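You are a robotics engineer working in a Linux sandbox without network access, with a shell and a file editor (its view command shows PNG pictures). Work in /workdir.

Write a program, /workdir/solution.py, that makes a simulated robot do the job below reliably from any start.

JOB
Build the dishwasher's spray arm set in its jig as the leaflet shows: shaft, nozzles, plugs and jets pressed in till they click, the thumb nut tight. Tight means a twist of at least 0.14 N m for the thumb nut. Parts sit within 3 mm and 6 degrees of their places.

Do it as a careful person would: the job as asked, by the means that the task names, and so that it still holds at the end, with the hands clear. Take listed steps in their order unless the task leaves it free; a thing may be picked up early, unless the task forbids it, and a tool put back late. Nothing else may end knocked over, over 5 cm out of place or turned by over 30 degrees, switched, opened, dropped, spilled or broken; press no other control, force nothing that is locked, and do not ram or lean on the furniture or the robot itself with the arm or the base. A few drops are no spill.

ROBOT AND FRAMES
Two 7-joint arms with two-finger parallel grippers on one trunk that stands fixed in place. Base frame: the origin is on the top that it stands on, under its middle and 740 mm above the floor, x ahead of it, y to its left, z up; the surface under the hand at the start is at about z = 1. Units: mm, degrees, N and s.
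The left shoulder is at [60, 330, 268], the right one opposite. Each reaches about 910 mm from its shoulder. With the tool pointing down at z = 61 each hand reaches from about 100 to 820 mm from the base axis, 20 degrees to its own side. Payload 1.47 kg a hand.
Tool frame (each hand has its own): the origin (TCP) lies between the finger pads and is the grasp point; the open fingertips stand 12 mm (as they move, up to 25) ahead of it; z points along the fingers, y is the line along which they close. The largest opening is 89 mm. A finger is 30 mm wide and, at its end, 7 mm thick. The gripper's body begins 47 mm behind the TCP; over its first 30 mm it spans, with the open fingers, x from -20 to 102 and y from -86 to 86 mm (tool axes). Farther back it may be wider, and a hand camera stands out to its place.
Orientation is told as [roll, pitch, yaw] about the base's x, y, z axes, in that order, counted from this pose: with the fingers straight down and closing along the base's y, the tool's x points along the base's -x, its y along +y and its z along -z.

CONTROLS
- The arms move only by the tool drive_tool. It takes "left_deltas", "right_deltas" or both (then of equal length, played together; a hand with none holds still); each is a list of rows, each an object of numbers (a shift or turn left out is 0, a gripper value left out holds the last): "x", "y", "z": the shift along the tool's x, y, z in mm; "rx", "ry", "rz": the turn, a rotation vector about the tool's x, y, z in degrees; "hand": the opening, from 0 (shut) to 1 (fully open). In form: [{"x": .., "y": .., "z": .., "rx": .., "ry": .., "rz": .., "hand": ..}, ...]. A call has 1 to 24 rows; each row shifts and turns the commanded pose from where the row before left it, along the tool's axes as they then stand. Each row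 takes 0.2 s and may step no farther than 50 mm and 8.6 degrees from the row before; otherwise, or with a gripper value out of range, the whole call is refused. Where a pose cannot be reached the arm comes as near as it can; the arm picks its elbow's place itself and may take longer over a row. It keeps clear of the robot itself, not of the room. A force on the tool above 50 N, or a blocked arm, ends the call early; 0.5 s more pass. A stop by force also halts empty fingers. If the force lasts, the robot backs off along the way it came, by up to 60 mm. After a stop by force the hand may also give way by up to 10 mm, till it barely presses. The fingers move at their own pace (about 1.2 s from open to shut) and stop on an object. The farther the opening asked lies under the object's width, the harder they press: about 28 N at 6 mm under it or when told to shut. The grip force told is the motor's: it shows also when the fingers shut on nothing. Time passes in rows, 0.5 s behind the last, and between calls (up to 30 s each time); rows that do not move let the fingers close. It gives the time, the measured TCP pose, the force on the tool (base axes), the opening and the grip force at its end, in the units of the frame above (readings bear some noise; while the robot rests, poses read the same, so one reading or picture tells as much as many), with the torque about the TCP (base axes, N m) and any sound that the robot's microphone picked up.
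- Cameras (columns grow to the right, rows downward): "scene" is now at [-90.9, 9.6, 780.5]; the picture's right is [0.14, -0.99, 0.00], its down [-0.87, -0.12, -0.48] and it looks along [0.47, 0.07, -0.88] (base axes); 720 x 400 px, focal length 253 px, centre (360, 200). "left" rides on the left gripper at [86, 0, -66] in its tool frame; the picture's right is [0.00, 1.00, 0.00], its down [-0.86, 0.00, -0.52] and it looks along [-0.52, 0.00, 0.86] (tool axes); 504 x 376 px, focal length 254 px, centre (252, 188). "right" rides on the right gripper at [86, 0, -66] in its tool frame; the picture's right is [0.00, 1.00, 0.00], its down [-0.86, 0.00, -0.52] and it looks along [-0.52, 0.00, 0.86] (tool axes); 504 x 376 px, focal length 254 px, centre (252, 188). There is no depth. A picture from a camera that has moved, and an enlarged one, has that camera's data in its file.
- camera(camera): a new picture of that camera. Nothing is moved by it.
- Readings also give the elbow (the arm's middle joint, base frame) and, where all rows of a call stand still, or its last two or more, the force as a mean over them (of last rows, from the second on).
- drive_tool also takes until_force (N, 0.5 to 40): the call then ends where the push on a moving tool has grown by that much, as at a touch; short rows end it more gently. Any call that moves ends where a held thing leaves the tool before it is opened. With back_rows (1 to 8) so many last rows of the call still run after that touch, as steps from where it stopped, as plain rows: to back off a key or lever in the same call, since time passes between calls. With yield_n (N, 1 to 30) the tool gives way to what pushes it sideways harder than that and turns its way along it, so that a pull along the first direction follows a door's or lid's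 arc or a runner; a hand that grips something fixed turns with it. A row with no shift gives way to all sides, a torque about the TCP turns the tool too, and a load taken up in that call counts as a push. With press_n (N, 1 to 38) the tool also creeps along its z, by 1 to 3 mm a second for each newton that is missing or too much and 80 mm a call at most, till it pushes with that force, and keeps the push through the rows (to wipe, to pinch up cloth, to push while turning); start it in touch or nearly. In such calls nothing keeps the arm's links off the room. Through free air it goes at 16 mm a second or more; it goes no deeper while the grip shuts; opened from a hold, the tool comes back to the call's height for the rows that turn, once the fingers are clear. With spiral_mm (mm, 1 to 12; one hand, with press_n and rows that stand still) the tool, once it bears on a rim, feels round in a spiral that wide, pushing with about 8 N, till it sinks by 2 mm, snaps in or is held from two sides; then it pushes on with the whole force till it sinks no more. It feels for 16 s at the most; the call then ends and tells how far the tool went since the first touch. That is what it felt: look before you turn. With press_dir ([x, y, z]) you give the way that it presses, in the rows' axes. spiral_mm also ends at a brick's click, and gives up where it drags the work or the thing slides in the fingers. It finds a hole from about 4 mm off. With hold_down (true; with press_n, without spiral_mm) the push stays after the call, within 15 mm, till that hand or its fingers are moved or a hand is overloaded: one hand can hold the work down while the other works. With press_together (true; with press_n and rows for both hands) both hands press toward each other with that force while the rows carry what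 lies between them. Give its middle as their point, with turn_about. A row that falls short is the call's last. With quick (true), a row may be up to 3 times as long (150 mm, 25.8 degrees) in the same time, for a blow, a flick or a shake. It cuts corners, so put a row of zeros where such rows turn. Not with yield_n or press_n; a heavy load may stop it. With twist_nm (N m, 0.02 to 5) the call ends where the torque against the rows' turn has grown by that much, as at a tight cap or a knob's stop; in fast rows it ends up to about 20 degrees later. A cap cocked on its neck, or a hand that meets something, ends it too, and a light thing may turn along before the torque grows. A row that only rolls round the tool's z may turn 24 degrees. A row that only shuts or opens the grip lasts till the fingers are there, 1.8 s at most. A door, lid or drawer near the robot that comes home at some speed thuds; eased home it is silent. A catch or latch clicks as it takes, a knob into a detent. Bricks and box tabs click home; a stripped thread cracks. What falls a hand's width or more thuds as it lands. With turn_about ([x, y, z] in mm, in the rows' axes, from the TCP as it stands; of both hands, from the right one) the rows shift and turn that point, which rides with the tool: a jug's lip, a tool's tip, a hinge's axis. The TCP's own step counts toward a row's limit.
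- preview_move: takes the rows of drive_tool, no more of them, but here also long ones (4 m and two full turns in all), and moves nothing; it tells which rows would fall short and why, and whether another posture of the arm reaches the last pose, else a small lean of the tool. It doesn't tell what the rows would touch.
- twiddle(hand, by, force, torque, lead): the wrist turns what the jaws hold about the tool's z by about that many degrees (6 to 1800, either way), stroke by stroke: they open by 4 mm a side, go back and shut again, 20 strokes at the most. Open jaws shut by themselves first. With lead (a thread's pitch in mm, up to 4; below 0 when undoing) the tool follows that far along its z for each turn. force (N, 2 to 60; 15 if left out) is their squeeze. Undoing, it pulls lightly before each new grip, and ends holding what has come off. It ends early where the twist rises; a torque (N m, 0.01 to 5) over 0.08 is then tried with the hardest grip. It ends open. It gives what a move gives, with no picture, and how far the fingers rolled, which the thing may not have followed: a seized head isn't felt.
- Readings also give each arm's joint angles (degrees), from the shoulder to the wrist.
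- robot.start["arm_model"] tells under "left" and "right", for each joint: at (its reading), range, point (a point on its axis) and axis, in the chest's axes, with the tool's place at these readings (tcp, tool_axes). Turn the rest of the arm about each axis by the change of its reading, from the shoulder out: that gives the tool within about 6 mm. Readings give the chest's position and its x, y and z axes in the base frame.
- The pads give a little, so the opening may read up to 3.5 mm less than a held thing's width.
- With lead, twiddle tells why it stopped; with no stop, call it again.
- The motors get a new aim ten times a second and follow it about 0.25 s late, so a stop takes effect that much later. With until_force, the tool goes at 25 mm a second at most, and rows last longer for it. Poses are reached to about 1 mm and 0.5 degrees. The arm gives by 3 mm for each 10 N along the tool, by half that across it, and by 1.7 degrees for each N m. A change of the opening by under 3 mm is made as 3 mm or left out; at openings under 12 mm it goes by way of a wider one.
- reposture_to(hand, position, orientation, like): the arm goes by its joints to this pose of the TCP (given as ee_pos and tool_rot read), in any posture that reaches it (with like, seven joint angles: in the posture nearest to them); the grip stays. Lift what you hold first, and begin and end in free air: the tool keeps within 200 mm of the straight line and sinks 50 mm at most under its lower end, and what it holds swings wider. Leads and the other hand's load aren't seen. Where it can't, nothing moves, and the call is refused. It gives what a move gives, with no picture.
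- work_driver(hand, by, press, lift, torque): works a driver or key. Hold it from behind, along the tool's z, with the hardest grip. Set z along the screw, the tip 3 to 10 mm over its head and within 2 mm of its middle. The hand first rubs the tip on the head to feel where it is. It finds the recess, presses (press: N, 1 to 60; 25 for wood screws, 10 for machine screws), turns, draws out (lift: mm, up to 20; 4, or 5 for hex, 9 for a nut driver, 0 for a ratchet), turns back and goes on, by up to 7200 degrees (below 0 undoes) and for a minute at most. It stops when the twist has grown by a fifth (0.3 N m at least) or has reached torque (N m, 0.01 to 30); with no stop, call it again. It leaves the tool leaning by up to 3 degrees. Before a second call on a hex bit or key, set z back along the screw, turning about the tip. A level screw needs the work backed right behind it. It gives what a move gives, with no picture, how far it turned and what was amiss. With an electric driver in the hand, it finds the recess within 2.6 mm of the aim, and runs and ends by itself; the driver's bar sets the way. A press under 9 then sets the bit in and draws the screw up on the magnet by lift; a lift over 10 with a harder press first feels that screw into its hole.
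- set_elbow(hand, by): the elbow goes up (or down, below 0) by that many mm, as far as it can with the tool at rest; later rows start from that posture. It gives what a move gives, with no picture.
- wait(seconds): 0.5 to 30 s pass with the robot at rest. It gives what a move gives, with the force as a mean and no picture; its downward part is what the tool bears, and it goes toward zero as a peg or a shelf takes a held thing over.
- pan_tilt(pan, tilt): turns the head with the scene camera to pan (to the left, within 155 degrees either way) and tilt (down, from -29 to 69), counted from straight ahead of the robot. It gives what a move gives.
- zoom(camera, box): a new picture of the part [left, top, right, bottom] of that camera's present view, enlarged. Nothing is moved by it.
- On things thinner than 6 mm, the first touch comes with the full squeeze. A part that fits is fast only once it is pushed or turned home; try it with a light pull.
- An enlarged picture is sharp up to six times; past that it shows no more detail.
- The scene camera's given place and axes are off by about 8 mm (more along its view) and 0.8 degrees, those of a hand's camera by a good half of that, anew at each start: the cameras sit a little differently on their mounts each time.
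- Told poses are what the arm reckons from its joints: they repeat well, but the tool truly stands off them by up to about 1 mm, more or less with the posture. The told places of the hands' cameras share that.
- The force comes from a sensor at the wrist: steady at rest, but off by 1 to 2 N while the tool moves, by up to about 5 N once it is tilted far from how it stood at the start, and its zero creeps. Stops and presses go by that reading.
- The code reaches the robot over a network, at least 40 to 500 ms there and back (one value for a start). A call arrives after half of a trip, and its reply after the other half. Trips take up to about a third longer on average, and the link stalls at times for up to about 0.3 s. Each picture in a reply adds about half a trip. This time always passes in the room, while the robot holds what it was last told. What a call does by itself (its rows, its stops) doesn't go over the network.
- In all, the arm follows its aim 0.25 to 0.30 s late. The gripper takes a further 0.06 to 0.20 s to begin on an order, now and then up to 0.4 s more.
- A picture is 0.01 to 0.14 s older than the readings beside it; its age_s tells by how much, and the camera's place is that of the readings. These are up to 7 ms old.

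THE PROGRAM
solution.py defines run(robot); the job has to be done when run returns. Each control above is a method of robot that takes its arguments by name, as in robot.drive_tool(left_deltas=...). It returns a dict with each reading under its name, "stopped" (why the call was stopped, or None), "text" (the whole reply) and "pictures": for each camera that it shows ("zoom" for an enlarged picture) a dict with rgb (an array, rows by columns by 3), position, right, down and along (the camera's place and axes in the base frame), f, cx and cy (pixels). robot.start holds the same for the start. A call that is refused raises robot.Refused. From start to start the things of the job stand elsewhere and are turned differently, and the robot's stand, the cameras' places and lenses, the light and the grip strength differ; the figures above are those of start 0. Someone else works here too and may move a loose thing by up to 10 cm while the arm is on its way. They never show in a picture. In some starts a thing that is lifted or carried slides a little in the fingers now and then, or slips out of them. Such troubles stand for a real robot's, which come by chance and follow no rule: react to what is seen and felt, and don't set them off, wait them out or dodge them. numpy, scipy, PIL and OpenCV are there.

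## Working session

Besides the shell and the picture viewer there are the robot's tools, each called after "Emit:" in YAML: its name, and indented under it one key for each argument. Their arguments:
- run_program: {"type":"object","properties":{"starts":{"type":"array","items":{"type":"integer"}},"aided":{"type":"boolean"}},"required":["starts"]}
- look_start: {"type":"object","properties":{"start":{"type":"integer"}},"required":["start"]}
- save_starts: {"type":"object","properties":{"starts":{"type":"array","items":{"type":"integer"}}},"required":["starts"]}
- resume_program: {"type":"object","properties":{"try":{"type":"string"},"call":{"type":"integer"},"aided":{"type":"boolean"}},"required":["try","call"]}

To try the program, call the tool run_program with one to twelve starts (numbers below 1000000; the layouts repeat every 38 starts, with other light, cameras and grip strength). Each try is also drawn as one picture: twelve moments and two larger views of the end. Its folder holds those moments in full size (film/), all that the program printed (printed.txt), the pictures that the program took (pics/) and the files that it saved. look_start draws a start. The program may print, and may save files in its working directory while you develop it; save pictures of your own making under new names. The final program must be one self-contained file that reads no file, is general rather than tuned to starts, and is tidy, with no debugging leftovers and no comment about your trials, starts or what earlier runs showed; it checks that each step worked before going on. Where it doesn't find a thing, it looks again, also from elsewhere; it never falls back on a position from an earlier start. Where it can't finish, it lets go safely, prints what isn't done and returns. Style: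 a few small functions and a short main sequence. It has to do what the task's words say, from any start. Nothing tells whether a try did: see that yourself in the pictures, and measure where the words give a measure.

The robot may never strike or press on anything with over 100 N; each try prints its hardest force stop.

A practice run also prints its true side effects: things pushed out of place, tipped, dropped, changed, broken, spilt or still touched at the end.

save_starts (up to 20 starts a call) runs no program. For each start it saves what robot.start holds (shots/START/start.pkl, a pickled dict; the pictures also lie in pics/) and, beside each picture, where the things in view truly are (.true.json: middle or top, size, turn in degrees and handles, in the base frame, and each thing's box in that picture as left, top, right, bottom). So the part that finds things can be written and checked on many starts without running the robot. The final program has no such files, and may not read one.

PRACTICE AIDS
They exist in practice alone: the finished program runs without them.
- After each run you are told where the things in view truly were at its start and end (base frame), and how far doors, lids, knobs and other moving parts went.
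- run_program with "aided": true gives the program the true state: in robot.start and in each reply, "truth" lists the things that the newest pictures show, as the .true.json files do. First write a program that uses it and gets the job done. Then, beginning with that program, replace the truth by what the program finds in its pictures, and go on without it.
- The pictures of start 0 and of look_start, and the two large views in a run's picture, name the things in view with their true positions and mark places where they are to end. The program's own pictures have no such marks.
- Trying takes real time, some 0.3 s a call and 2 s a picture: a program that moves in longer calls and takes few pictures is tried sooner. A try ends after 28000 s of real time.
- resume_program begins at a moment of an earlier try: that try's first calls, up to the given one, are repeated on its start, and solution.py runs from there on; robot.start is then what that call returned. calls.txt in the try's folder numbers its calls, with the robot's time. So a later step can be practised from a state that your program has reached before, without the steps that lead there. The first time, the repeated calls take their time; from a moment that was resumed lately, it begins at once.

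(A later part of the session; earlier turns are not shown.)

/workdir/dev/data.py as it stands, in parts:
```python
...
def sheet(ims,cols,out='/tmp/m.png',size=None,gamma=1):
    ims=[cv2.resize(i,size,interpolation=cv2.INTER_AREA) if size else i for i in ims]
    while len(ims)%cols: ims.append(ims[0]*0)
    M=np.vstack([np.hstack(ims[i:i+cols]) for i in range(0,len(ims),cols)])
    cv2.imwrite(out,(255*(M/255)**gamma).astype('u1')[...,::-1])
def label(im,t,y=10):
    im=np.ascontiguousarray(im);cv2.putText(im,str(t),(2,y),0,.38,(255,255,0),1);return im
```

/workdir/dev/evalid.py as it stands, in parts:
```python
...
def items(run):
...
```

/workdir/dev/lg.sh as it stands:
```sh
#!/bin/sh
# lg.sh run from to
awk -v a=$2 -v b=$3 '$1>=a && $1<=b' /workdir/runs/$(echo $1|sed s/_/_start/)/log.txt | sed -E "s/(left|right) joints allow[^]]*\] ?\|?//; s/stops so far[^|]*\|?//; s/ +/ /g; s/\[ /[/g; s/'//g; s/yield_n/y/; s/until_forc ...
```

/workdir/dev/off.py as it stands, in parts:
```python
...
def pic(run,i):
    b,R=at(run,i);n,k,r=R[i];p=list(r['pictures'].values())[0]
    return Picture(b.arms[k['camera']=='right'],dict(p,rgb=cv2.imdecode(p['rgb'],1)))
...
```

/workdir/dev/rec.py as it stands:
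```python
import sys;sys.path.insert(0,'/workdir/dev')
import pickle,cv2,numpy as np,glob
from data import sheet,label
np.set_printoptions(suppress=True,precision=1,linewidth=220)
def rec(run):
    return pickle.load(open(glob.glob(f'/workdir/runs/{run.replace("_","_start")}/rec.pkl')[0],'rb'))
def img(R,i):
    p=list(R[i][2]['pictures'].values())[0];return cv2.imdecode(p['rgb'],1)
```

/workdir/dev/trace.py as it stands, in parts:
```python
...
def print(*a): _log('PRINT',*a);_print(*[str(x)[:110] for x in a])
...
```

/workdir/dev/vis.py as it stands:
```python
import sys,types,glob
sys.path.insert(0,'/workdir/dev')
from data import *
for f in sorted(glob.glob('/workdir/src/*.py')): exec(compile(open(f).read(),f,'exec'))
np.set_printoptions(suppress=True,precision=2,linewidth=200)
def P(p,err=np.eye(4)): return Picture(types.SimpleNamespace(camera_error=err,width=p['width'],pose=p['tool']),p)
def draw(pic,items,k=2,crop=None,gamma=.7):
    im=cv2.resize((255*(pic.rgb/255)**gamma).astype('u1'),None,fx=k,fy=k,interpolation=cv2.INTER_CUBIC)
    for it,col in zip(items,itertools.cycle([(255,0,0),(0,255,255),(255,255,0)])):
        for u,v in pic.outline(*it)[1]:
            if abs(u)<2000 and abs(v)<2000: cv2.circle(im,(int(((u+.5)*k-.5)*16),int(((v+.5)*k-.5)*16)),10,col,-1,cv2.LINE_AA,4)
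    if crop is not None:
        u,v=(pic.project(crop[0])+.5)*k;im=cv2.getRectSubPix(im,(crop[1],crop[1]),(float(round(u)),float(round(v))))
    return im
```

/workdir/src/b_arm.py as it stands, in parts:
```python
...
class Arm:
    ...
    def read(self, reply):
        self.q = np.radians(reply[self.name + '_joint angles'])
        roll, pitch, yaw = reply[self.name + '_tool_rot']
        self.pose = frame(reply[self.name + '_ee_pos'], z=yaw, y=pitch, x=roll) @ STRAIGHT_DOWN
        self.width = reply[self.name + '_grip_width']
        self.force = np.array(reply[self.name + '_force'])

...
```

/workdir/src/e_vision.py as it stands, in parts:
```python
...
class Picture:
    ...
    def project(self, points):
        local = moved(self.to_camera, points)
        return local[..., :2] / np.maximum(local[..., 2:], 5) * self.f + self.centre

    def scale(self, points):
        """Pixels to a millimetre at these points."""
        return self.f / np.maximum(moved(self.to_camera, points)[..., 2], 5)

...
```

View /tmp/m.png

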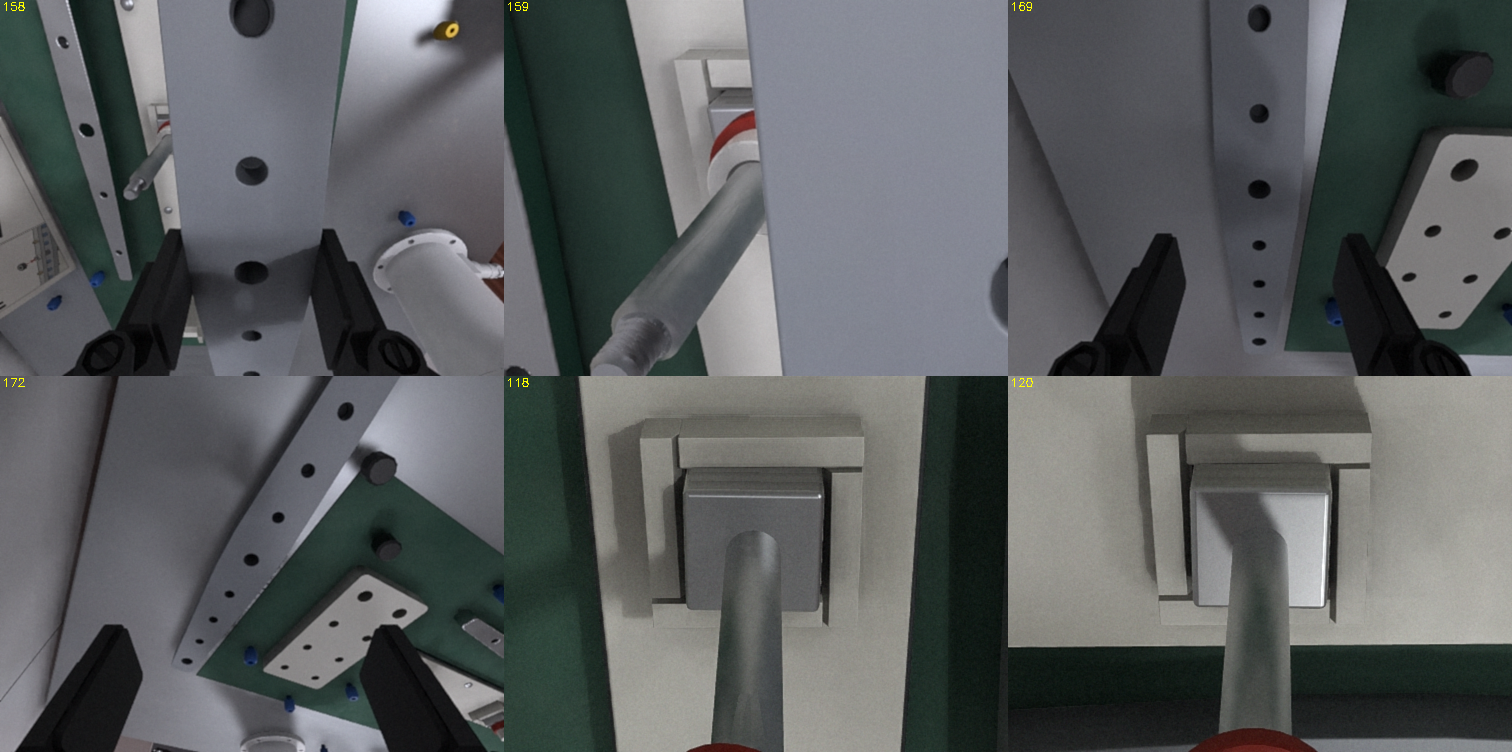

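```bash
cd /workdir && grep -n "MOUNT wash" runs/024_start24/log.txt; n=$(grep "MOUNT wash" runs/024_start24/log.txt | awk '{print $1}'); sh dev/lg.sh 024_24 $n $((n+75)) 170; echo; grep "PRINT" runs/024_start18/log.txt; n=$(grep "missed" runs/024_start18/log.txt | awk '{print $1}');  sh dev/lg.sh 024_18 $((n-16)) $((n+20)) 200
```

```text
63: 178  356.1 MOUNT wash arm (0.0, 0.0, 10.0)
 178 356.1 filled True 0.85 [0.2 0.8 0.2] r[0. 0.1 -0. ]
 178 356.1 MOUNT wash arm (0.0, 0.0, 10.0)
 179 358.2 drive l [398.9 28.9 186.4] [0. 0.9 -179.9] F [-0.3 -0.7 0.1] w 63.6 0 
 183 363.2 refresh left True wash arm[131 -62 22]t0 [0.5 -6.4 -0.2]
 184 364.7 drive l [148.7 -62. 85. ] [11.9 -0.3 91.5] F [-0.1 -0.7 -0.1] w 63.6 0 
 185 367.5 drive l {uf: 8} [139. -62.6 40.4] [12. 0.1 91.9] F [0.1 -1. -0.4] w 63.6 0 
 186 369.7 drive l [140. -63.4 43.1] [12. 0.1 91.9] F [-0.3 -0.4 0.7] w 0.0 18 st 1: the held thing left the tool
 187 371.7 drive l [140.3 -63.5 43. ] [12. 0.1 91.9] F [-0.1 -0.7 -0.5] w 57.2 0 
 188 372.9 drive l [149.9 -62.1 94.1] [11.9 0.2 92. ] F [0.3 -1. -0.3] w 57.2 0 
 188 372.9 PRINT Trying again: the fingers missed the wash arm
 189 375.3 drive l [149.8 -62.2 93.7] [12. 0.1 92. ] F [-0.2 -0.8 -0.1] w 88.8 0 
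 196 377.1 scan left [150. -31. 239.] pics 6 wash arm[111 -62 22]t0
 197 393.0 drive l [150. -31.3 238.3] [-0.1 30.8 59.9] F [-0.1 -0.9 -0.3] w 56.8 0 
 200 395.9 refresh left True wash arm[111 -65 22]t0 [0.1 -3. -0.2]
 201 397.4 drive l [135.4 -64.2 85.9] [18.3 0. 91.7] F [-0.2 -0.6 0. ] w 56.8 0 
 202 400.1 drive l {uf: 8} [122.2 -64.5 40.5] [17.9 -0.1 91.1] F [0. -1.1 -0.1] w 56.8 0 
 203 402.1 drive l [122.9 -65.5 42.4] [17.8 0.1 91.2] F [1.5 -1.3 4. ] w 0.0 18 
 204 404.3 drive l [122.7 -65.2 42.3] [17.9 -0.1 91.1] F [0.2 -0.7 0. ] w 56.4 0 
 205 405.4 drive l [137.9 -63.3 91.2] [18.2 0.2 91.3] F [0.2 -0.8 0.2] w 56.4 0 
 205 405.4 PRINT Trying again: the fingers missed the wash arm
 206 407.7 drive l [137.8 -63.4 91.2] [18.2 0.1 91.3] F [0.1 -0.7 -0.2] w 88.4 0 
 215 409.6 scan left [130. -26. 239.] pics 8 wash arm[90 -64 22]t0
 216 430.7 drive l [130.1 -26.4 238.4] [-0.1 30.8 90. ] F [-0.1 -0.7 -0.6] w 64.4 0 
 220 435.4 refresh left True wash arm[92 -68 22]t0 [1.8 -4.4 -0.2]
 221 436.9 drive l [115.6 -94.6 80. ] [19.7 -23.2 82.7] F [-0.1 -0.6 -0.2] w 64.4 0 
 222 439.6 drive l {uf: 8} [101.8 -75.1 39. ] [19.2 -22.7 82.8] F [0. -1.1 0.1] w 64.4 0 
 223 441.6 drive l [104.3 -78.3 45.7] [19.4 -21.9 83. ] F [2.8 -0.7 14.1] w 0.0 22 
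 224 444.4 drive l [104.2 -77.9 46. ] [19.3 -21.9 83. ] F [0. -0.8 -0.2] w 56.4 0 
 225 445.5 drive l [115.9 -94.3 80.1] [19.4 -22.9 83. ] F [-0.2 -0.5 -0.6] w 56.4 0 
 225 445.5 PRINT Trying again: the fingers missed the wash arm
 227 450.8 drive r [212.7 -329.6 460. ] [-0.1 -29.8 -179.9] F [0.6 0.2 -1. ] w 88.8 0 
 235 454.3 scan right [89. -57. 241.] pics 7
 247 468.6 scan right [124. 54. 239.] pics 11
 250 491.2 scan right [504. -5. 239.] pics 2
 252 503.3 drive l [212.2 330.3 459.4] [-0.3 -30.1 -179.8] F [0. -0.6 -0.3] w 88.4 0 

 480 1032.2 PRINT Trying again: the fingers missed the jet
 711 1531.1 PRINT Not done: no jet was found
 464 1005.8 drive l [369.1 21.5 197.7] [-0.6 0.9 89.5] F [-0.8 0.8 0.9] w 21.8 0 
 465 1008.3 drive l [369.2 21.5 197.6] [-0.6 0.9 89.5] F [-0.4 0.9 1.1] w 88.3 0 
 471 1017.0 filled False 0.3 [-1.4 7.9 -0. ] r[-0. -0. 0.]
 472 1020.1 drive l [396.7 -0.8 253.1] [0. 0.9 149.9] F [-0.9 0.5 0.8] w 28.5 0 
 475 1023.1 refresh left True jet[255 -92 12]t0 [0.7 0.1 0. ]
 476 1025.0 drive l [254.8 -91.7 85.5] [0.2 -0.1 105.1] F [-0.7 1.1 0.4] w 28.5 0 
 477 1027.9 drive l {uf: 8} [254.7 -92.1 38.2] [-0.3 0.2 105.1] F [-0.5 0.7 1. ] w 28.5 0 
 478 1029.4 drive l [254.7 -92. 38.3] [-0.3 0.2 105.1] F [-0.6 0.7 0.9] w 0.0 17 
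 479 1030.9 drive l [254.7 -92. 38.3] [-0.3 0.2 105.1] F [-0.4 0.7 1. ] w 20.8 0 
 480 1032.2 drive l [254.4 -91. 94.3] [0.2 0. 104.6] F [-0.8 1. 1.2] w 20.8 0 
 480 1032.2 PRINT Trying again: the fingers missed the jet
 481 1034.1 drive l [254.7 -91.1 94. ] [0.2 -0.1 104.6] F [-0.6 0.7 1.1] w 28.2 0 
 484 1037.3 refresh left True jet[170 -115 10]t0 [0.5 0.1 0. ]
 485 1039.3 drive l [169.9 -115.4 83.2] [0.2 0.2 60.1] F [-1. 1.1 0.9] w 28.2 0 
 486 1042.2 drive l {uf: 8} [170.1 -115.3 36. ] [-0.1 -0.2 60.1] F [-0.7 0.8 0.9] w 28.2 0 
 487 1043.9 drive l [170.1 -115.6 36.2] [-0.2 -0.1 59.6] F [-0.9 0.7 0.8] w 14.1 23 
 488 1045.8 drive l [169.7 -114.7 97.4] [0.1 -0.3 60.1] F [-0.9 0.8 0.5] w 14.1 23 
 491 1049.9 hold 0.61 [0. 0.1 0. ] r[-0. -0.7 -0. ] at [-0.2 0.1 36.2]
 492 1049.9 locate rinse arm 0.72 [-0.2 -0.4 0. ] r[0. 0. 0.1] at [369.9 14. 111.8]
 493 1052.7 drive l [370.2 12.8 160.3] [-0.1 0.8 89.5] F [-0.3 -1.4 2.5] w 14.1 22 
 493 1052.7 home [369.9 14.2 140. ] now [370.2 12.8 160.3]
 494 1054.6 drive l {uf: 6} [370. 12.2 157.9] [0.1 0.9 89.5] F [-0.3 -1.7 1.8] w 14.1 23 st 5: FORCE
 495 1057.4 drive l {y: 1, uf: 7} [370.5 12. 157.1] [0. 0.9 89.9] F [-0.3 -0.5 1.6] w 14.1 23 st 10: FORCE
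 496 1075.1 drive l {press_n: 9, spiral_mm: 4} [363.9 7.4 147.2] [0. 1.3 92. ] F [1. -1.7 8.5] w 13.4 23 the left tool went since the first touch: [-7.5, -2.8, -7.2]
 497 1080.3 drive l {y: 1, uf: 26} [363.2 7.3 144.9] [-0.9 0.4 91.3] F [-1. 1.3 3. ] w 13.4 23 st 22: FORCE
 498 1082.6 drive l [364.5 7.4 144.8] [-1. 0.4 91.3] F [-0.2 0.6 0.5] w 22.1 0 
 499 1084.1 drive l [362.8 7.8 205. ] [-1. 0.5 91.3] F [-0.6 0.8 0.5] w 21.8 0 
```

```bash
cd /workdir && grep "MOUNT jet" runs/024_start18/log.txt; sh dev/lg.sh 024_18 434 471 170; echo ...; sh dev/lg.sh 024_18 500 600 170 | grep -v "drive . \["; for s in 0 13 15 18 24; do echo == $s; grep "filled\|FASTEN\|PUTD" runs/024_start$s/log.txt | sed -E "s/ +/ /g"; done
```

```text
 425  918.0 MOUNT jet (0.0, -75.0, 8.0)
 443  955.4 MOUNT jet (0.0, -165.0, 8.0)
 563 1225.6 MOUNT jet (0.0, 75.0, 8.0)
 617 1338.6 MOUNT jet (0.0, 165.0, 8.0)
 436 938.7 hold 0.59 [0.1 0.1 0. ] r[-0. -0.1 -0. ] at [-0.3 0.1 36.7]
 437 938.7 locate rinse arm 0.72 [0.5 -0.3 -0. ] r[0. 0. -0.1] at [370. 105. 111.8]
 438 941.5 drive l [370.1 105.9 160.8] [-0.1 0.3 150.1] F [-0.6 0.7 0.3] w 14.1 23 
 438 941.5 home [370.2 105. 140.5] now [370.1 105.9 160.8]
 439 943.4 drive l {uf: 6} [370.8 105.1 151. ] [-0.1 0.3 150.1] F [-0.7 0.7 0.6] w 14.1 23 
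 440 947.1 drive l {y: 1, uf: 7} [371.1 104.8 141.7] [-0.1 0.3 150.1] F [-0.6 0.3 1.1] w 14.1 23 
 441 952.4 drive l {y: 1, uf: 26} [370.3 105.2 137.4] [0. 0.4 149.6] F [-1.8 1. 2.2] w 14.1 23 heard: snap | st 22: FORCE
 442 953.9 drive l [370.6 105.1 137.5] [0. 0.4 149.6] F [-0.4 0.6 1. ] w 21.8 0 
 443 955.4 drive l [370.3 105.8 197.7] [0. 0.5 149.7] F [-0.4 0.5 0.4] w 21.8 0 
 443 955.4 MOUNT jet (0.0, -165.0, 8.0)
 444 957.9 drive l [370.3 105.1 197.6] [0. 0.4 149.6] F [-0.4 0.6 0.7] w 27.5 0 
 448 963.6 refresh left True jet[324 -103 12]t0 [0.7 0.2 0. ]
 449 966.3 drive l [324. -104.1 85.7] [0.1 0.2 120. ] F [-0.9 0.4 0.7] w 27.5 0 
 450 969.2 drive l {uf: 8} [324.2 -102.4 38.8] [0.2 0.2 120. ] F [-0.3 0.5 1. ] w 27.5 0 
 451 970.7 drive l [324.3 -102.5 39.2] [0.1 -0.3 120. ] F [-0.3 0.7 1.2] w 14.1 23 
 452 972.4 drive l [324.6 -102.3 97.8] [0.2 0.1 120. ] F [-0.5 0.5 0.6] w 14.1 22 
 456 977.6 hold 0.64 [-0.2 0.1 0. ] r[-0. -0.5 0. ] at [0.6 0.1 37.2]
 457 977.6 locate rinse arm 0.77 [0.3 -0.5 0. ] r[0. 0. 0.2] at [370.1 14.5 111.8]
 458 980.4 drive l [369.3 15.7 161.5] [0.1 0.2 89.6] F [-0.2 0.7 0.5] w 14.1 22 
 458 980.4 home [370.1 15.1 141. ] now [369.3 15.7 161.5]
 459 982.3 drive l {uf: 6} [370.3 14.5 151.7] [0.1 0.2 90.1] F [-0.3 0.5 0.4] w 14.1 23 
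 460 985.0 drive l {y: 1, uf: 7} [370.7 14.1 148.9] [0.1 0.2 90.1] F [-0.6 0.9 1.7] w 14.1 23 st 10: FORCE
 461 997.5 drive l {press_n: 9, spiral_mm: 4} [369.8 19.9 141.3] [0.1 0.1 89.4] F [-0.7 0. 2. ] w 13.4 23 the left tool went since the first touch: [-1.6, 6.7, -7.6] | st
 462 1002.8 drive l {y: 1, uf: 26} [369.3 20.4 138.1] [-0.5 0.9 89.5] F [-1.7 0.1 2. ] w 13.4 23 st 23: FORCE
 463 1004.3 drive l [369.4 20.4 138. ] [-0.6 0.9 89.5] F [-0.8 0.5 0.8] w 21.8 0 
 464 1005.8 drive l [369.1 21.5 197.7] [-0.6 0.9 89.5] F [-0.8 0.8 0.9] w 21.8 0 
 465 1008.3 drive l [369.2 21.5 197.6] [-0.6 0.9 89.5] F [-0.4 0.9 1.1] w 88.3 0 
 471 1017.0 filled False 0.3 [-1.4 7.9 -0. ] r[-0. -0. 0.]
...
 503 1091.5 filled True 0.7 [-9.2 -7.6 0.7] r[0.1 -0.6 -0. ]
 503 1091.5 FASTEN
 507 1100.8 drive r {uf: 5} [370.5 14.4 157.3] [0. -0.1 -150. ] F [-0.3 0.2 -0.1] w 0.0 17 st 12: FORCE
 508 1104.1 drive r {press_n: 33} [381.5 26.2 155.6] [-0.9 2.8 -150. ] F [11.1 12.7 29.2] w 0.0 17 
 518 1124.0 filled False 0.32 [5.4 4. 0.1] r[0.1 -0.3 0. ]
 522 1127.5 scan left [216. -116. 239.] pics 3 jet[222 -44 12]t129
 527 1144.4 refresh right False jet[222 -44 12]t129 [0. 0. 0.]
 530 1152.6 refresh left True jet[222 -47 9]t90 [-0.5 -2.6 -3.2]
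 534 1160.6 refresh right True jet[221 -43 9]t90 [-0.2 3.4 0. ]
 536 1165.6 drive r {uf: 8} [215.3 -30.1 31.3] [-0.1 -25.6 -66.2] F [-1.2 1. 0.4] w 27.5 0 
 538 1169.0 PUTDOWN right jet 64
 542 1185.3 drive r {uf: 3} [267.4 -89.4 29.2] [-0.6 64.2 -36.6] F [0.3 -1.1 0.2] w 13.4 23 st 17: FORCE
 549 1196.0 refresh right True jet[248 -76 12]t0 [-0.9 0.2 -2.1]
 551 1200.8 drive r {uf: 8} [247.8 -75.8 38.3] [-0.1 0.1 -15.1] F [-0.6 0.3 -0.2] w 27.5 0 
 556 1208.0 hold 0.7 [-0.3 0.1 -0. ] r[-0.1 -0.7 -0. ] at [-1. 0.1 36.3]
 557 1208.0 locate rinse arm 0.73 [-2. 1.1 -0. ] r[0. 0. 0.] at [367.9 15.2 111.8]
 558 1210.8 home [367.6 15.6 140.1] now [366.9 14.9 159.8]
 559 1212.7 drive r {uf: 6} [368.6 15.9 151.3] [-0.1 0.6 -60.1] F [-0.5 0.1 -0.3] w 13.4 22 
 560 1216.5 drive r {y: 1, uf: 7} [367.5 15.3 145.8] [-0.1 0.7 -60.1] F [-0.4 0.2 0.8] w 13.4 23 st 15: FORCE
 561 1222.2 drive r {y: 1, uf: 26} [368. 13.9 137.7] [0.4 3.1 -59.4] F [2.7 4.9 20. ] w 13.4 22 heard: snap
 563 1225.6 MOUNT jet (0.0, 75.0, 8.0)
 569 1230.3 scan right [307. -122. 227.] pics 4 jet[228 -44 9]t90
 573 1243.3 refresh right True jet[229 -44 9]t90 [1.4 -0.3 0. ]
 575 1248.3 drive r {uf: 8} [234. -39.9 29.7] [0.1 0. -132.4] F [-0.3 0.2 -0.1] w 28.5 0 
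 577 1251.7 PUTDOWN right jet 90
 580 1263.5 drive r {uf: 3} [251. -69.7 29.5] [-0.1 0. -102. ] F [-0.4 0.1 0.6] w 13.4 23 st 19: FORCE
 586 1271.4 refresh right True jet[250 -75 9]t90 [0.3 0.6 0.1]
 588 1276.4 drive r {uf: 8} [253.5 -61. 31. ] [-0.1 -25.9 -101.6] F [-1.1 0.8 -0.1] w 27.5 0 
 590 1279.8 PUTDOWN right jet 64
 594 1294.2 drive r {uf: 3} [266.8 -91. 28.9] [-0.6 63.9 -42.2] F [0.2 -1.5 0.4] w 13.4 23 st 16: FORCE
== 0
 97 231.7 filled True 0.71 [ 0.4 0.3 -0.5] r[ 0.1 -0.3 0.3]
 97 231.7 FASTEN
 124 289.7 filled True 0.88 [-1.4 1.3 -0. ] r[ 0.1 -0.5 0. ]
 147 334.4 filled True 0.83 [ 0.2 -1.7 0.2] r[-0.2 -0. -0. ]
 160 354.1 PUTDOWN left wash arm 0
== 13
 109 220.7 filled True 0.84 [ 1.1 0.3 -0.1] r[0.1 0.2 0. ]
 134 263.4 filled True 0.81 [-1.2 1.5 0.2] r[ 0.1 0.1 -0. ]
 156 297.7 filled True 0.85 [ 0.7 -0.1 -0.8] r[ 0.3 -0.4 -0. ]
 245 449.0 PUTDOWN right nozzle 24
 321 581.4 PUTDOWN left nozzle 90
 336 611.3 PUTDOWN left nozzle 64
 385 706.6 filled True 0.76 [0.1 0. 0.2] r[-0.5 0.2 0. ]
 406 738.2 filled True 0.77 [ 0.5 -0.5 -0.3] r[0.1 0. 0.5]
 444 805.5 PUTDOWN right jet 12
 498 901.6 PUTDOWN right jet 90
 537 970.7 PUTDOWN left jet 64
 586 1061.9 filled True 0.79 [-0.4 8.7 0.3] r[-0. 0.1 -0. ]
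== 15
 135 299.7 filled True 0.87 [ 0.1 0.1 -0. ] r[0.2 0.5 0. ]
 158 346.9 filled True 0.85 [0.7 0.4 0.3] r[ 0.2 0. -0. ]
 180 392.5 filled True 0.77 [ 0.7 -0.3 -0. ] r[-0.2 -0.3 -0.1]
 210 456.1 PUTDOWN left plug 120
 227 497.8 PUTDOWN right plug 64
 358 769.7 PUTDOWN left nozzle 90
 371 797.4 PUTDOWN left nozzle 64
 422 906.2 filled True 0.84 [ 0.4 0.4 -0. ] r[-0.5 0.3 0. ]
 443 944.2 filled True 0.85 [-0.1 -0.2 -0.2] r[ 0.2 -0.1 0.1]
 531 1123.2 PUTDOWN left bush 64
 560 1182.0 filled True 0.87 [0.1 1.7 0.2] r[ 0.2 0.1 -0. ]
== 18
 116 273.9 filled True 0.83 [ 0.1 -2.7 -0.1] r[ 0.4 0. -0. ]
 138 320.8 filled True 0.86 [0. 3. 0.4] r[ 0.1 -0. -0. ]
 160 364.2 filled True 0.82 [ 1.5 -0.5 -0.2] r[-0. -0.2 -0.1]
 169 384.7 PUTDOWN left plug 24
 202 454.6 PUTDOWN left plug 140
 218 495.1 PUTDOWN right plug 64
 296 659.9 PUTDOWN left nozzle 12
 403 876.2 filled True 0.82 [-2.5 1.4 0.7] r[-0.4 -0.2 -0. ]
 425 918.0 filled True 0.82 [ 0.7 -1.4 0. ] r[-0.2 0.1 -0.3]
 471 1017.0 filled False 0.3 [-1.4 7.9 -0. ] r[-0. -0. 0.]
 503 1091.5 filled True 0.7 [-9.2 -7.6 0.7] r[ 0.1 -0.6 -0. ]
 503 1091.5 FASTEN
 518 1124.0 filled False 0.32 [5.4 4. 0.1] r[ 0.1 -0.3 0. ]
 538 1169.0 PUTDOWN right jet 64
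 577 1251.7 PUTDOWN right jet 90
 590 1279.8 PUTDOWN right jet 64
== 24
 154 309.7 filled True 0.8 [ 0.8 -1.3 -0.4] r[-0.4 0. 0. ]
 178 356.1 filled True 0.85 [0.2 0.8 0.2] r[ 0. 0.1 -0. ]
```

```bash
cd /workdir && cat > /tmp/a.py <<'EOF'
exec(open('/workdir/dev/off.py').read())
st,R=rec('024_18')
idx=[i for i in range(454,519) if R[i][0] in('zoom','camera')]
print(idx)
idx=[i for i in idx if i not in (474,483)][:12]
ims=[label(img(R,i),str(i)) for i in idx]
sheet(ims,4)
for i in (456,459,460,461,463,470,492,498,510):
    r=R[i][2]
    print(i,[(t['name'][:9],t.get('middle')) for t in r.get('truth',[]) if 'rinse' in t['name'] and t.get('middle',[0,0,0])[2]>60])
print(R[460][2]['text'][-700:])
EOF
python /tmp/a.py
```

```text
[455, 456, 466, 468, 470, 474, 483, 490, 491, 502, 511, 513, 517]
456 []
459 []
460 []
461 []
463 []
470 []
492 []
498 []
510 []
ht_ee_pos: [212.1, -329.8, 460.0]
right_tool_rot: [0.0, -30.1, -179.9]
right_force: [-0.4, -0.1, -0.8]
right_mean force: [-0.31, -0.1, -0.78]
right_wrist_torque: [0.02, 0.01, 0.0]
right_grip_width: 36.8
right_grip_force: 0.1
right_joint angles: [0.3, -29.9, -0.2, 104.9, 0.0, 135.1, 0.1]
right_elbow: [-40.9, -331.1, 548.0]
left joints allow a turn about the tool's z of: [130.0, -220.0]
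the left tool went since the first touch: [-1.6, 6.7, -7.6]
chest position: [0.1, -0.1, 268.1]
chest axes: [[1.0, 0.0, 0.0], [0.0, 1.0, 0.0], [0.0, 0.0, 1.0]]
head pan, tilt: [23.7, 63.3]
stopped in row 3 (left hand): it sank and bears again, or is held from two sides; the commanded pose is now the measured one
```

View /tmp/m.png

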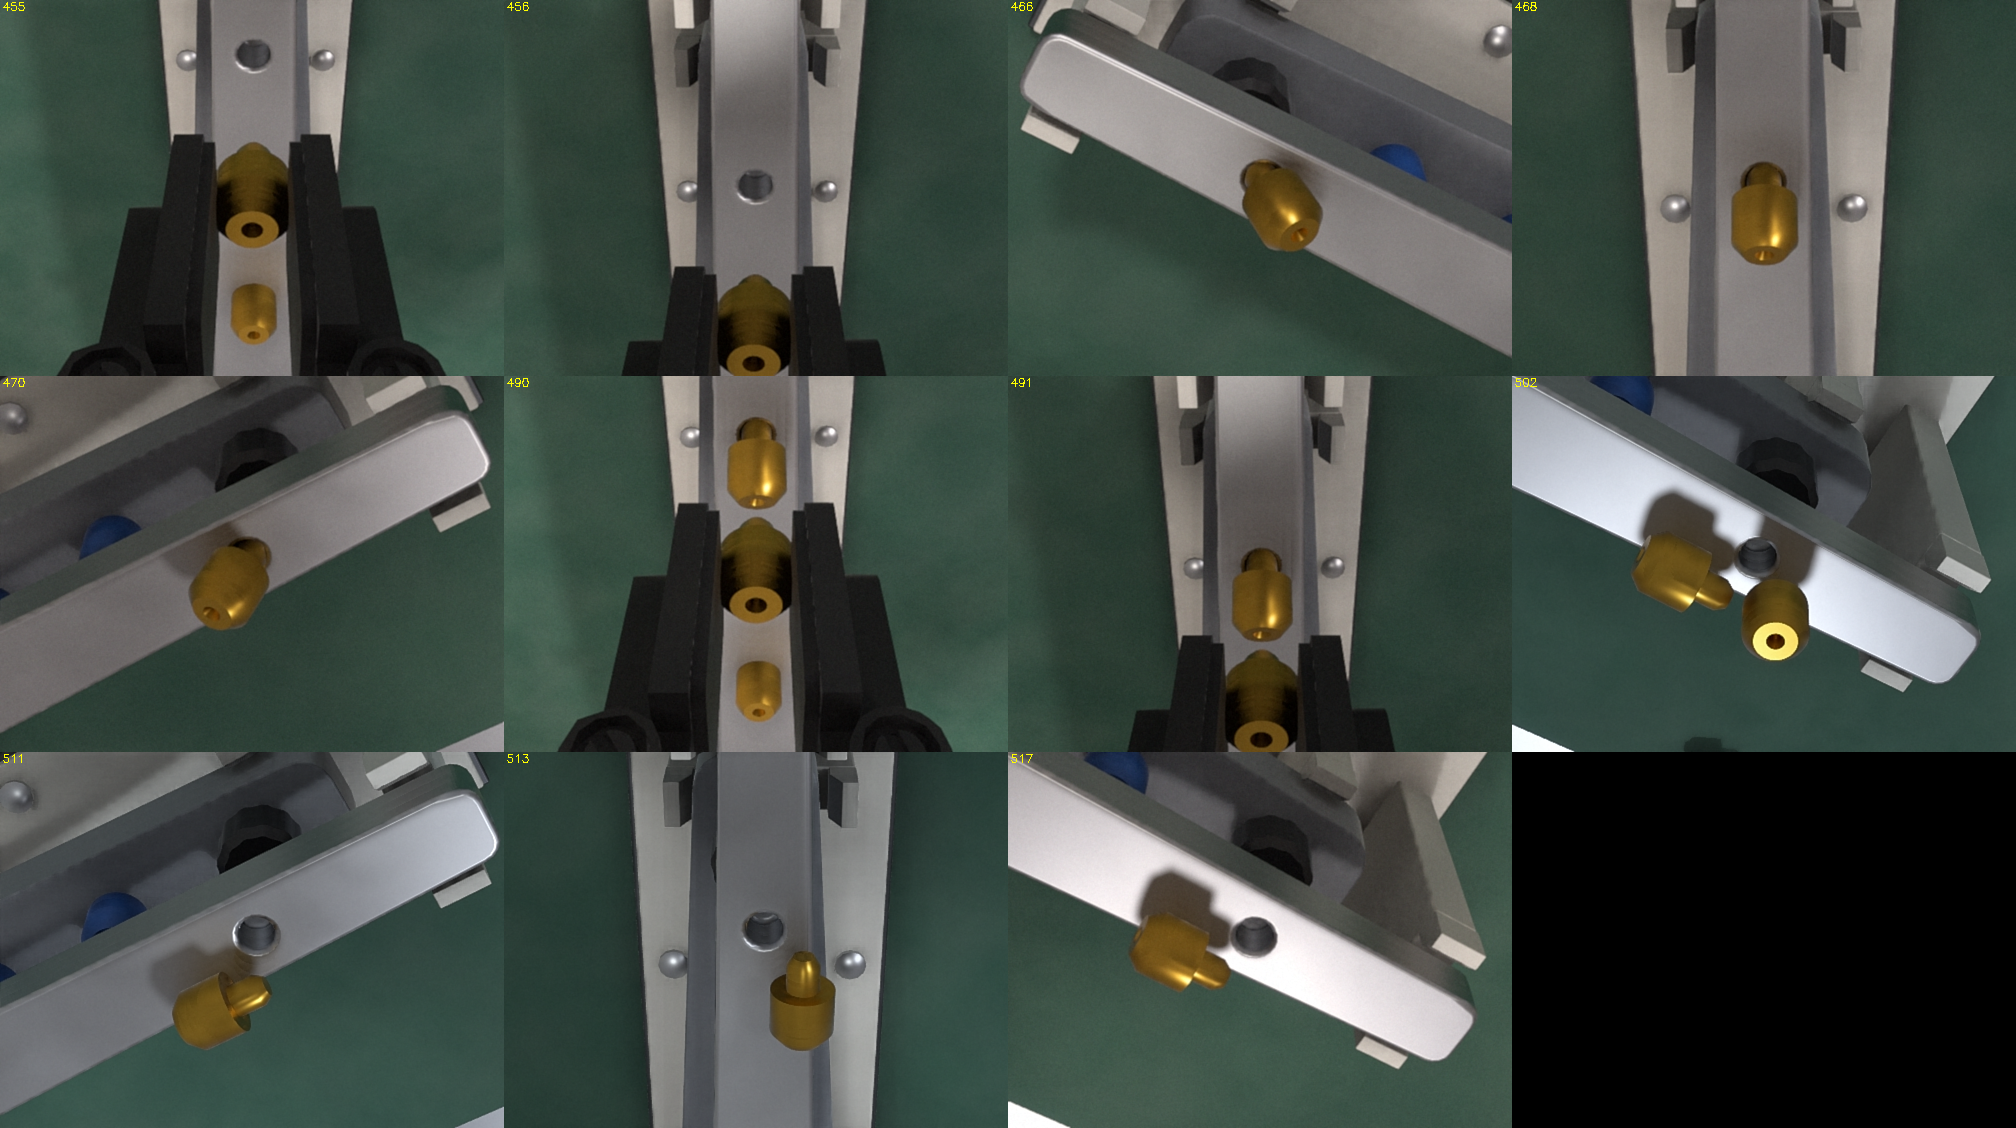

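```bash
cd /workdir && cat > /tmp/a.py <<'EOF'
exec(open('/workdir/dev/off.py').read())
st,R=rec('024_2')
ims=[label(img(R,i),str(i)) for i in (108,109)]
for i in range(123,245):
    if R[i][0] in('zoom','camera'):
        p=pic('024_2',i);u=p.project(np.array([370,330,122.]))
        if 20<u[0]<484 and 20<u[1]<356: 
            s=p.scale(np.array([370,330,122.]));print(i,s)
            c=cv2.getRectSubPix(img(R,i),(int(80*s),int(60*s)),tuple(map(float,u)));ims.append(label(cv2.resize(c,(504,376),interpolation=cv2.INTER_CUBIC),str(i)))
sheet(ims[:6],3)
for i in range(100,130):
    r=R[i][2]
    for t in r.get('truth',[]):
        if 'seal' in t['name']: print(i,{k:v for k,v in t.items() if k not in('name','box')})
EOF
python /tmp/a.py; for s in 0 13 15 18 24; do n=$(grep "MOUNT seal" runs/024_start$s/log.txt | awk '{print $1}'); sh dev/lg.sh 024_$s $n $((n+24)) 150 | grep "hold\|home\|y: "; done
```

```text
128 1.2134745162691392
147 1.0446888991468586
150 6.265668548779307
163 1.2143127927196904
185 1.1537924118257814
200 1.1594081718562625
207 1.2187290582156693
219 1.2134728312640857
220 5.732832027966469
234 1.2183730502170969
100 {'centre': [218.0, -20.0, 6.0], 'size': [29.0, 28.0, 8.0], 'yaw': -76.0, 'tilt': 0, 'foot_top_z': [2.0, 10.0]}
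101 {'centre': [218.0, -20.0, 6.0], 'size': [29.0, 28.0, 8.0], 'yaw': -76.0, 'tilt': 0, 'foot_top_z': [2.0, 10.0]}
102 {'centre': [218.0, -20.0, 6.0], 'size': [29.0, 28.0, 8.0], 'yaw': -76.0, 'tilt': 0, 'foot_top_z': [2.0, 10.0]}
103 {'centre': [218.0, -20.0, 6.0], 'size': [29.0, 28.0, 8.0], 'yaw': -76.0, 'tilt': 0, 'foot_top_z': [2.0, 10.0]}
104 {'centre': [218.0, -20.0, 66.0], 'size': [29.0, 28.0, 8.0], 'yaw': -76.0, 'tilt': 0, 'foot_top_z': [62.0, 70.0]}
105 {'centre': [219.0, -21.0, 217.0], 'size': [29.0, 28.0, 8.0], 'yaw': -76.0, 'tilt': 0, 'foot_top_z': [213.0, 221.0]}
106 {'centre': [368.0, 330.0, 175.0], 'size': [29.0, 28.0, 8.0], 'yaw': 44.0, 'tilt': 0, 'foot_top_z': [171.0, 180.0]}
107 {'centre': [368.0, 330.0, 176.0], 'size': [29.0, 28.0, 8.0], 'yaw': 44.0, 'tilt': 1, 'foot_top_z': [172.0, 180.0]}
108 {'centre': [368.0, 330.0, 176.0], 'size': [29.0, 28.0, 8.0], 'yaw': 44.0, 'tilt': 1, 'foot_top_z': [172.0, 180.0]}
109 {'centre': [368.0, 330.0, 176.0], 'size': [29.0, 28.0, 8.0], 'yaw': 44.0, 'tilt': 1, 'foot_top_z': [172.0, 180.0]}
110 {'centre': [370.0, 330.0, 155.0], 'size': [29.0, 28.0, 8.0], 'yaw': 44.0, 'tilt': 1, 'foot_top_z': [151.0, 160.0]}
111 {'centre': [371.0, 330.0, 147.0], 'size': [29.0, 28.0, 8.0], 'yaw': 44.0, 'tilt': 2, 'foot_top_z': [143.0, 151.0]}
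112 {'centre': [370.0, 329.0, 126.0], 'size': [29.0, 28.0, 8.0], 'yaw': 44.0, 'tilt': 2, 'foot_top_z': [122.0, 131.0]}
113 {'centre': [371.0, 330.0, 124.0], 'size': [29.0, 28.0, 8.0], 'yaw': 42.0, 'tilt': 20, 'foot_top_z': [114.0, 134.0]}
114 {'centre': [370.0, 330.0, 122.0], 'size': [29.0, 28.0, 8.0], 'yaw': 41.0, 'tilt': 23, 'foot_top_z': [110.0, 133.0]}
115 {'centre': [370.0, 330.0, 122.0], 'size': [29.0, 28.0, 8.0], 'yaw': 41.0, 'tilt': 23, 'foot_top_z': [110.0, 133.0]}
116 {'centre': [370.0, 330.0, 122.0], 'size': [29.0, 28.0, 8.0], 'yaw': 41.0, 'tilt': 23, 'foot_top_z': [110.0, 133.0]}
117 {'centre': [370.0, 330.0, 122.0], 'size': [29.0, 28.0, 8.0], 'yaw': 41.0, 'tilt': 23, 'foot_top_z': [110.0, 133.0]}
118 {'centre': [370.0, 330.0, 122.0], 'size': [29.0, 28.0, 8.0], 'yaw': 41.0, 'tilt': 23, 'foot_top_z': [110.0, 133.0]}
119 {'centre': [370.0, 330.0, 122.0], 'size': [29.0, 28.0, 8.0], 'yaw': 41.0, 'tilt': 23, 'foot_top_z': [110.0, 133.0]}
120 {'centre': [370.0, 330.0, 122.0], 'size': [29.0, 28.0, 8.0], 'yaw': 41.0, 'tilt': 23, 'foot_top_z': [110.0, 133.0]}
121 {'centre': [370.0, 330.0, 122.0], 'size': [29.0, 28.0, 8.0], 'yaw': 41.0, 'tilt': 23, 'foot_top_z': [110.0, 133.0]}
122 {'centre': [370.0, 330.0, 122.0], 'size': [29.0, 28.0, 8.0], 'yaw': 41.0, 'tilt': 23, 'foot_top_z': [110.0, 133.0]}
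123 {'centre': [370.0, 330.0, 122.0], 'size': [29.0, 28.0, 8.0], 'yaw': 41.0, 'tilt': 23, 'foot_top_z': [110.0, 133.0]}
124 {'centre': [370.0, 330.0, 122.0], 'size': [29.0, 28.0, 8.0], 'yaw': 41.0, 'tilt': 23, 'foot_top_z': [110.0, 133.0]}
125 {'centre': [370.0, 330.0, 122.0], 'size': [29.0, 28.0, 8.0], 'yaw': 41.0, 'tilt': 23, 'foot_top_z': [110.0, 133.0]}
126 {'centre': [370.0, 330.0, 122.0], 'size': [29.0, 28.0, 8.0], 'yaw': 41.0, 'tilt': 23, 'foot_top_z': [110.0, 133.0]}
127 {'centre': [370.0, 330.0, 122.0], 'size': [29.0, 28.0, 8.0], 'yaw': 41.0, 'tilt': 23, 'foot_top_z': [110.0, 133.0]}
128 {'centre': [370.0, 330.0, 122.0], 'size': [29.0, 28.0, 8.0], 'yaw': 41.0, 'tilt': 23, 'foot_top_z': [110.0, 133.0]}
129 {'centre': [370.0, 330.0, 122.0], 'size': [29.0, 28.0, 8.0], 'yaw': 41.0, 'tilt': 23, 'foot_top_z': [110.0, 133.0]}
 114 266.5 hold 0.64 [-0.3 -0.1 0. ] r[-0. 0.5 -0. ] at [0.1 -0.1 27.5]
 116 269.8 home [370.1 129.2 61.5] now [369.6 130.3 176.5]
 118 277.4 drive r {y: 1, uf: 7} [369.8 128.9 143.4] [-0.2 -1. -59.7] F [-0.2 0.3 0.2] w 26.3 28 
 119 281.7 drive r {y: 2, uf: 8} [370.1 129.1 94.7] [-0.1 -0.5 -60.2] F [-0.2 0.2 0.2] w 27.7 28 
 98 199.4 hold 0.61 [0.3 0.1 0. ] r[-0. 1.8 0. ] at [0.5 0.1 27.5]
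 100 200.6 home [319.6 29.6 61.5] now [319.6 30. 176.7]
 102 207.3 drive r {y: 1, uf: 7} [319.3 29.6 148.7] [-0.4 -1.9 29.7] F [0.1 -0.5 0.3] w 26.4 28 st 23: FORCE
 103 208.4 drive r {y: 2, uf: 8} [319.2 29.6 148.6] [-0.4 -1.9 29.7] F [0.1 -0.4 0.4] w 26.4 28 st 3: FORCE
 125 277.1 hold 0.6 [0.4 -0.3 0. ] r[0. 2.3 0. ] at [0. -0.3 27.7]
 127 280.4 home [370.2 80.7 61.7] now [369.7 82.4 176.9]
 129 287.9 drive r {y: 1, uf: 7} [370.7 81.4 143.8] [0. -2.5 -120.4] F [-0.4 -0.1 -0.1] w 27.6 27 
 130 292.2 drive r {y: 2, uf: 8} [370.5 81.3 94.2] [0. -2.4 -120.4] F [-0.1 -0.1 0.1] w 27.6 26 
 104 246.5 hold 0.66 [-0.2 0. 0. ] r[-0. 2.1 0. ] at [-0.2 0. 27.7]
 106 249.9 home [369.5 182.5 61.7] now [369. 183.1 176.3]
 108 257.5 drive r {y: 1, uf: 7} [368.9 181.5 144.1] [0. -2.1 -90.2] F [0.3 0.1 -0.6] w 27.5 23 
 109 261.8 drive r {y: 2, uf: 8} [369.3 182.2 94.8] [0. -2.1 -90.2] F [0.1 -0.5 -0.3] w 28.5 23 
 143 286.7 hold 0.68 [0.4 0.1 0. ] r[-0. 2.3 -0. ] at [0.3 0.1 27.3]
 145 288.6 home [368.8 30.4 61.3] now [368.8 30.2 176.4]
 147 295.9 drive l {y: 1, uf: 7} [368.6 30.3 148.9] [0.4 -2. 149.6] F [0.7 -2.1 3.9] w 27.2 28 
 148 300.4 drive l {y: 2, uf: 8} [369. 29.5 90.8] [0. -2.3 149.6] F [0.7 -1.1 0.1] w 28.4 28 
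```

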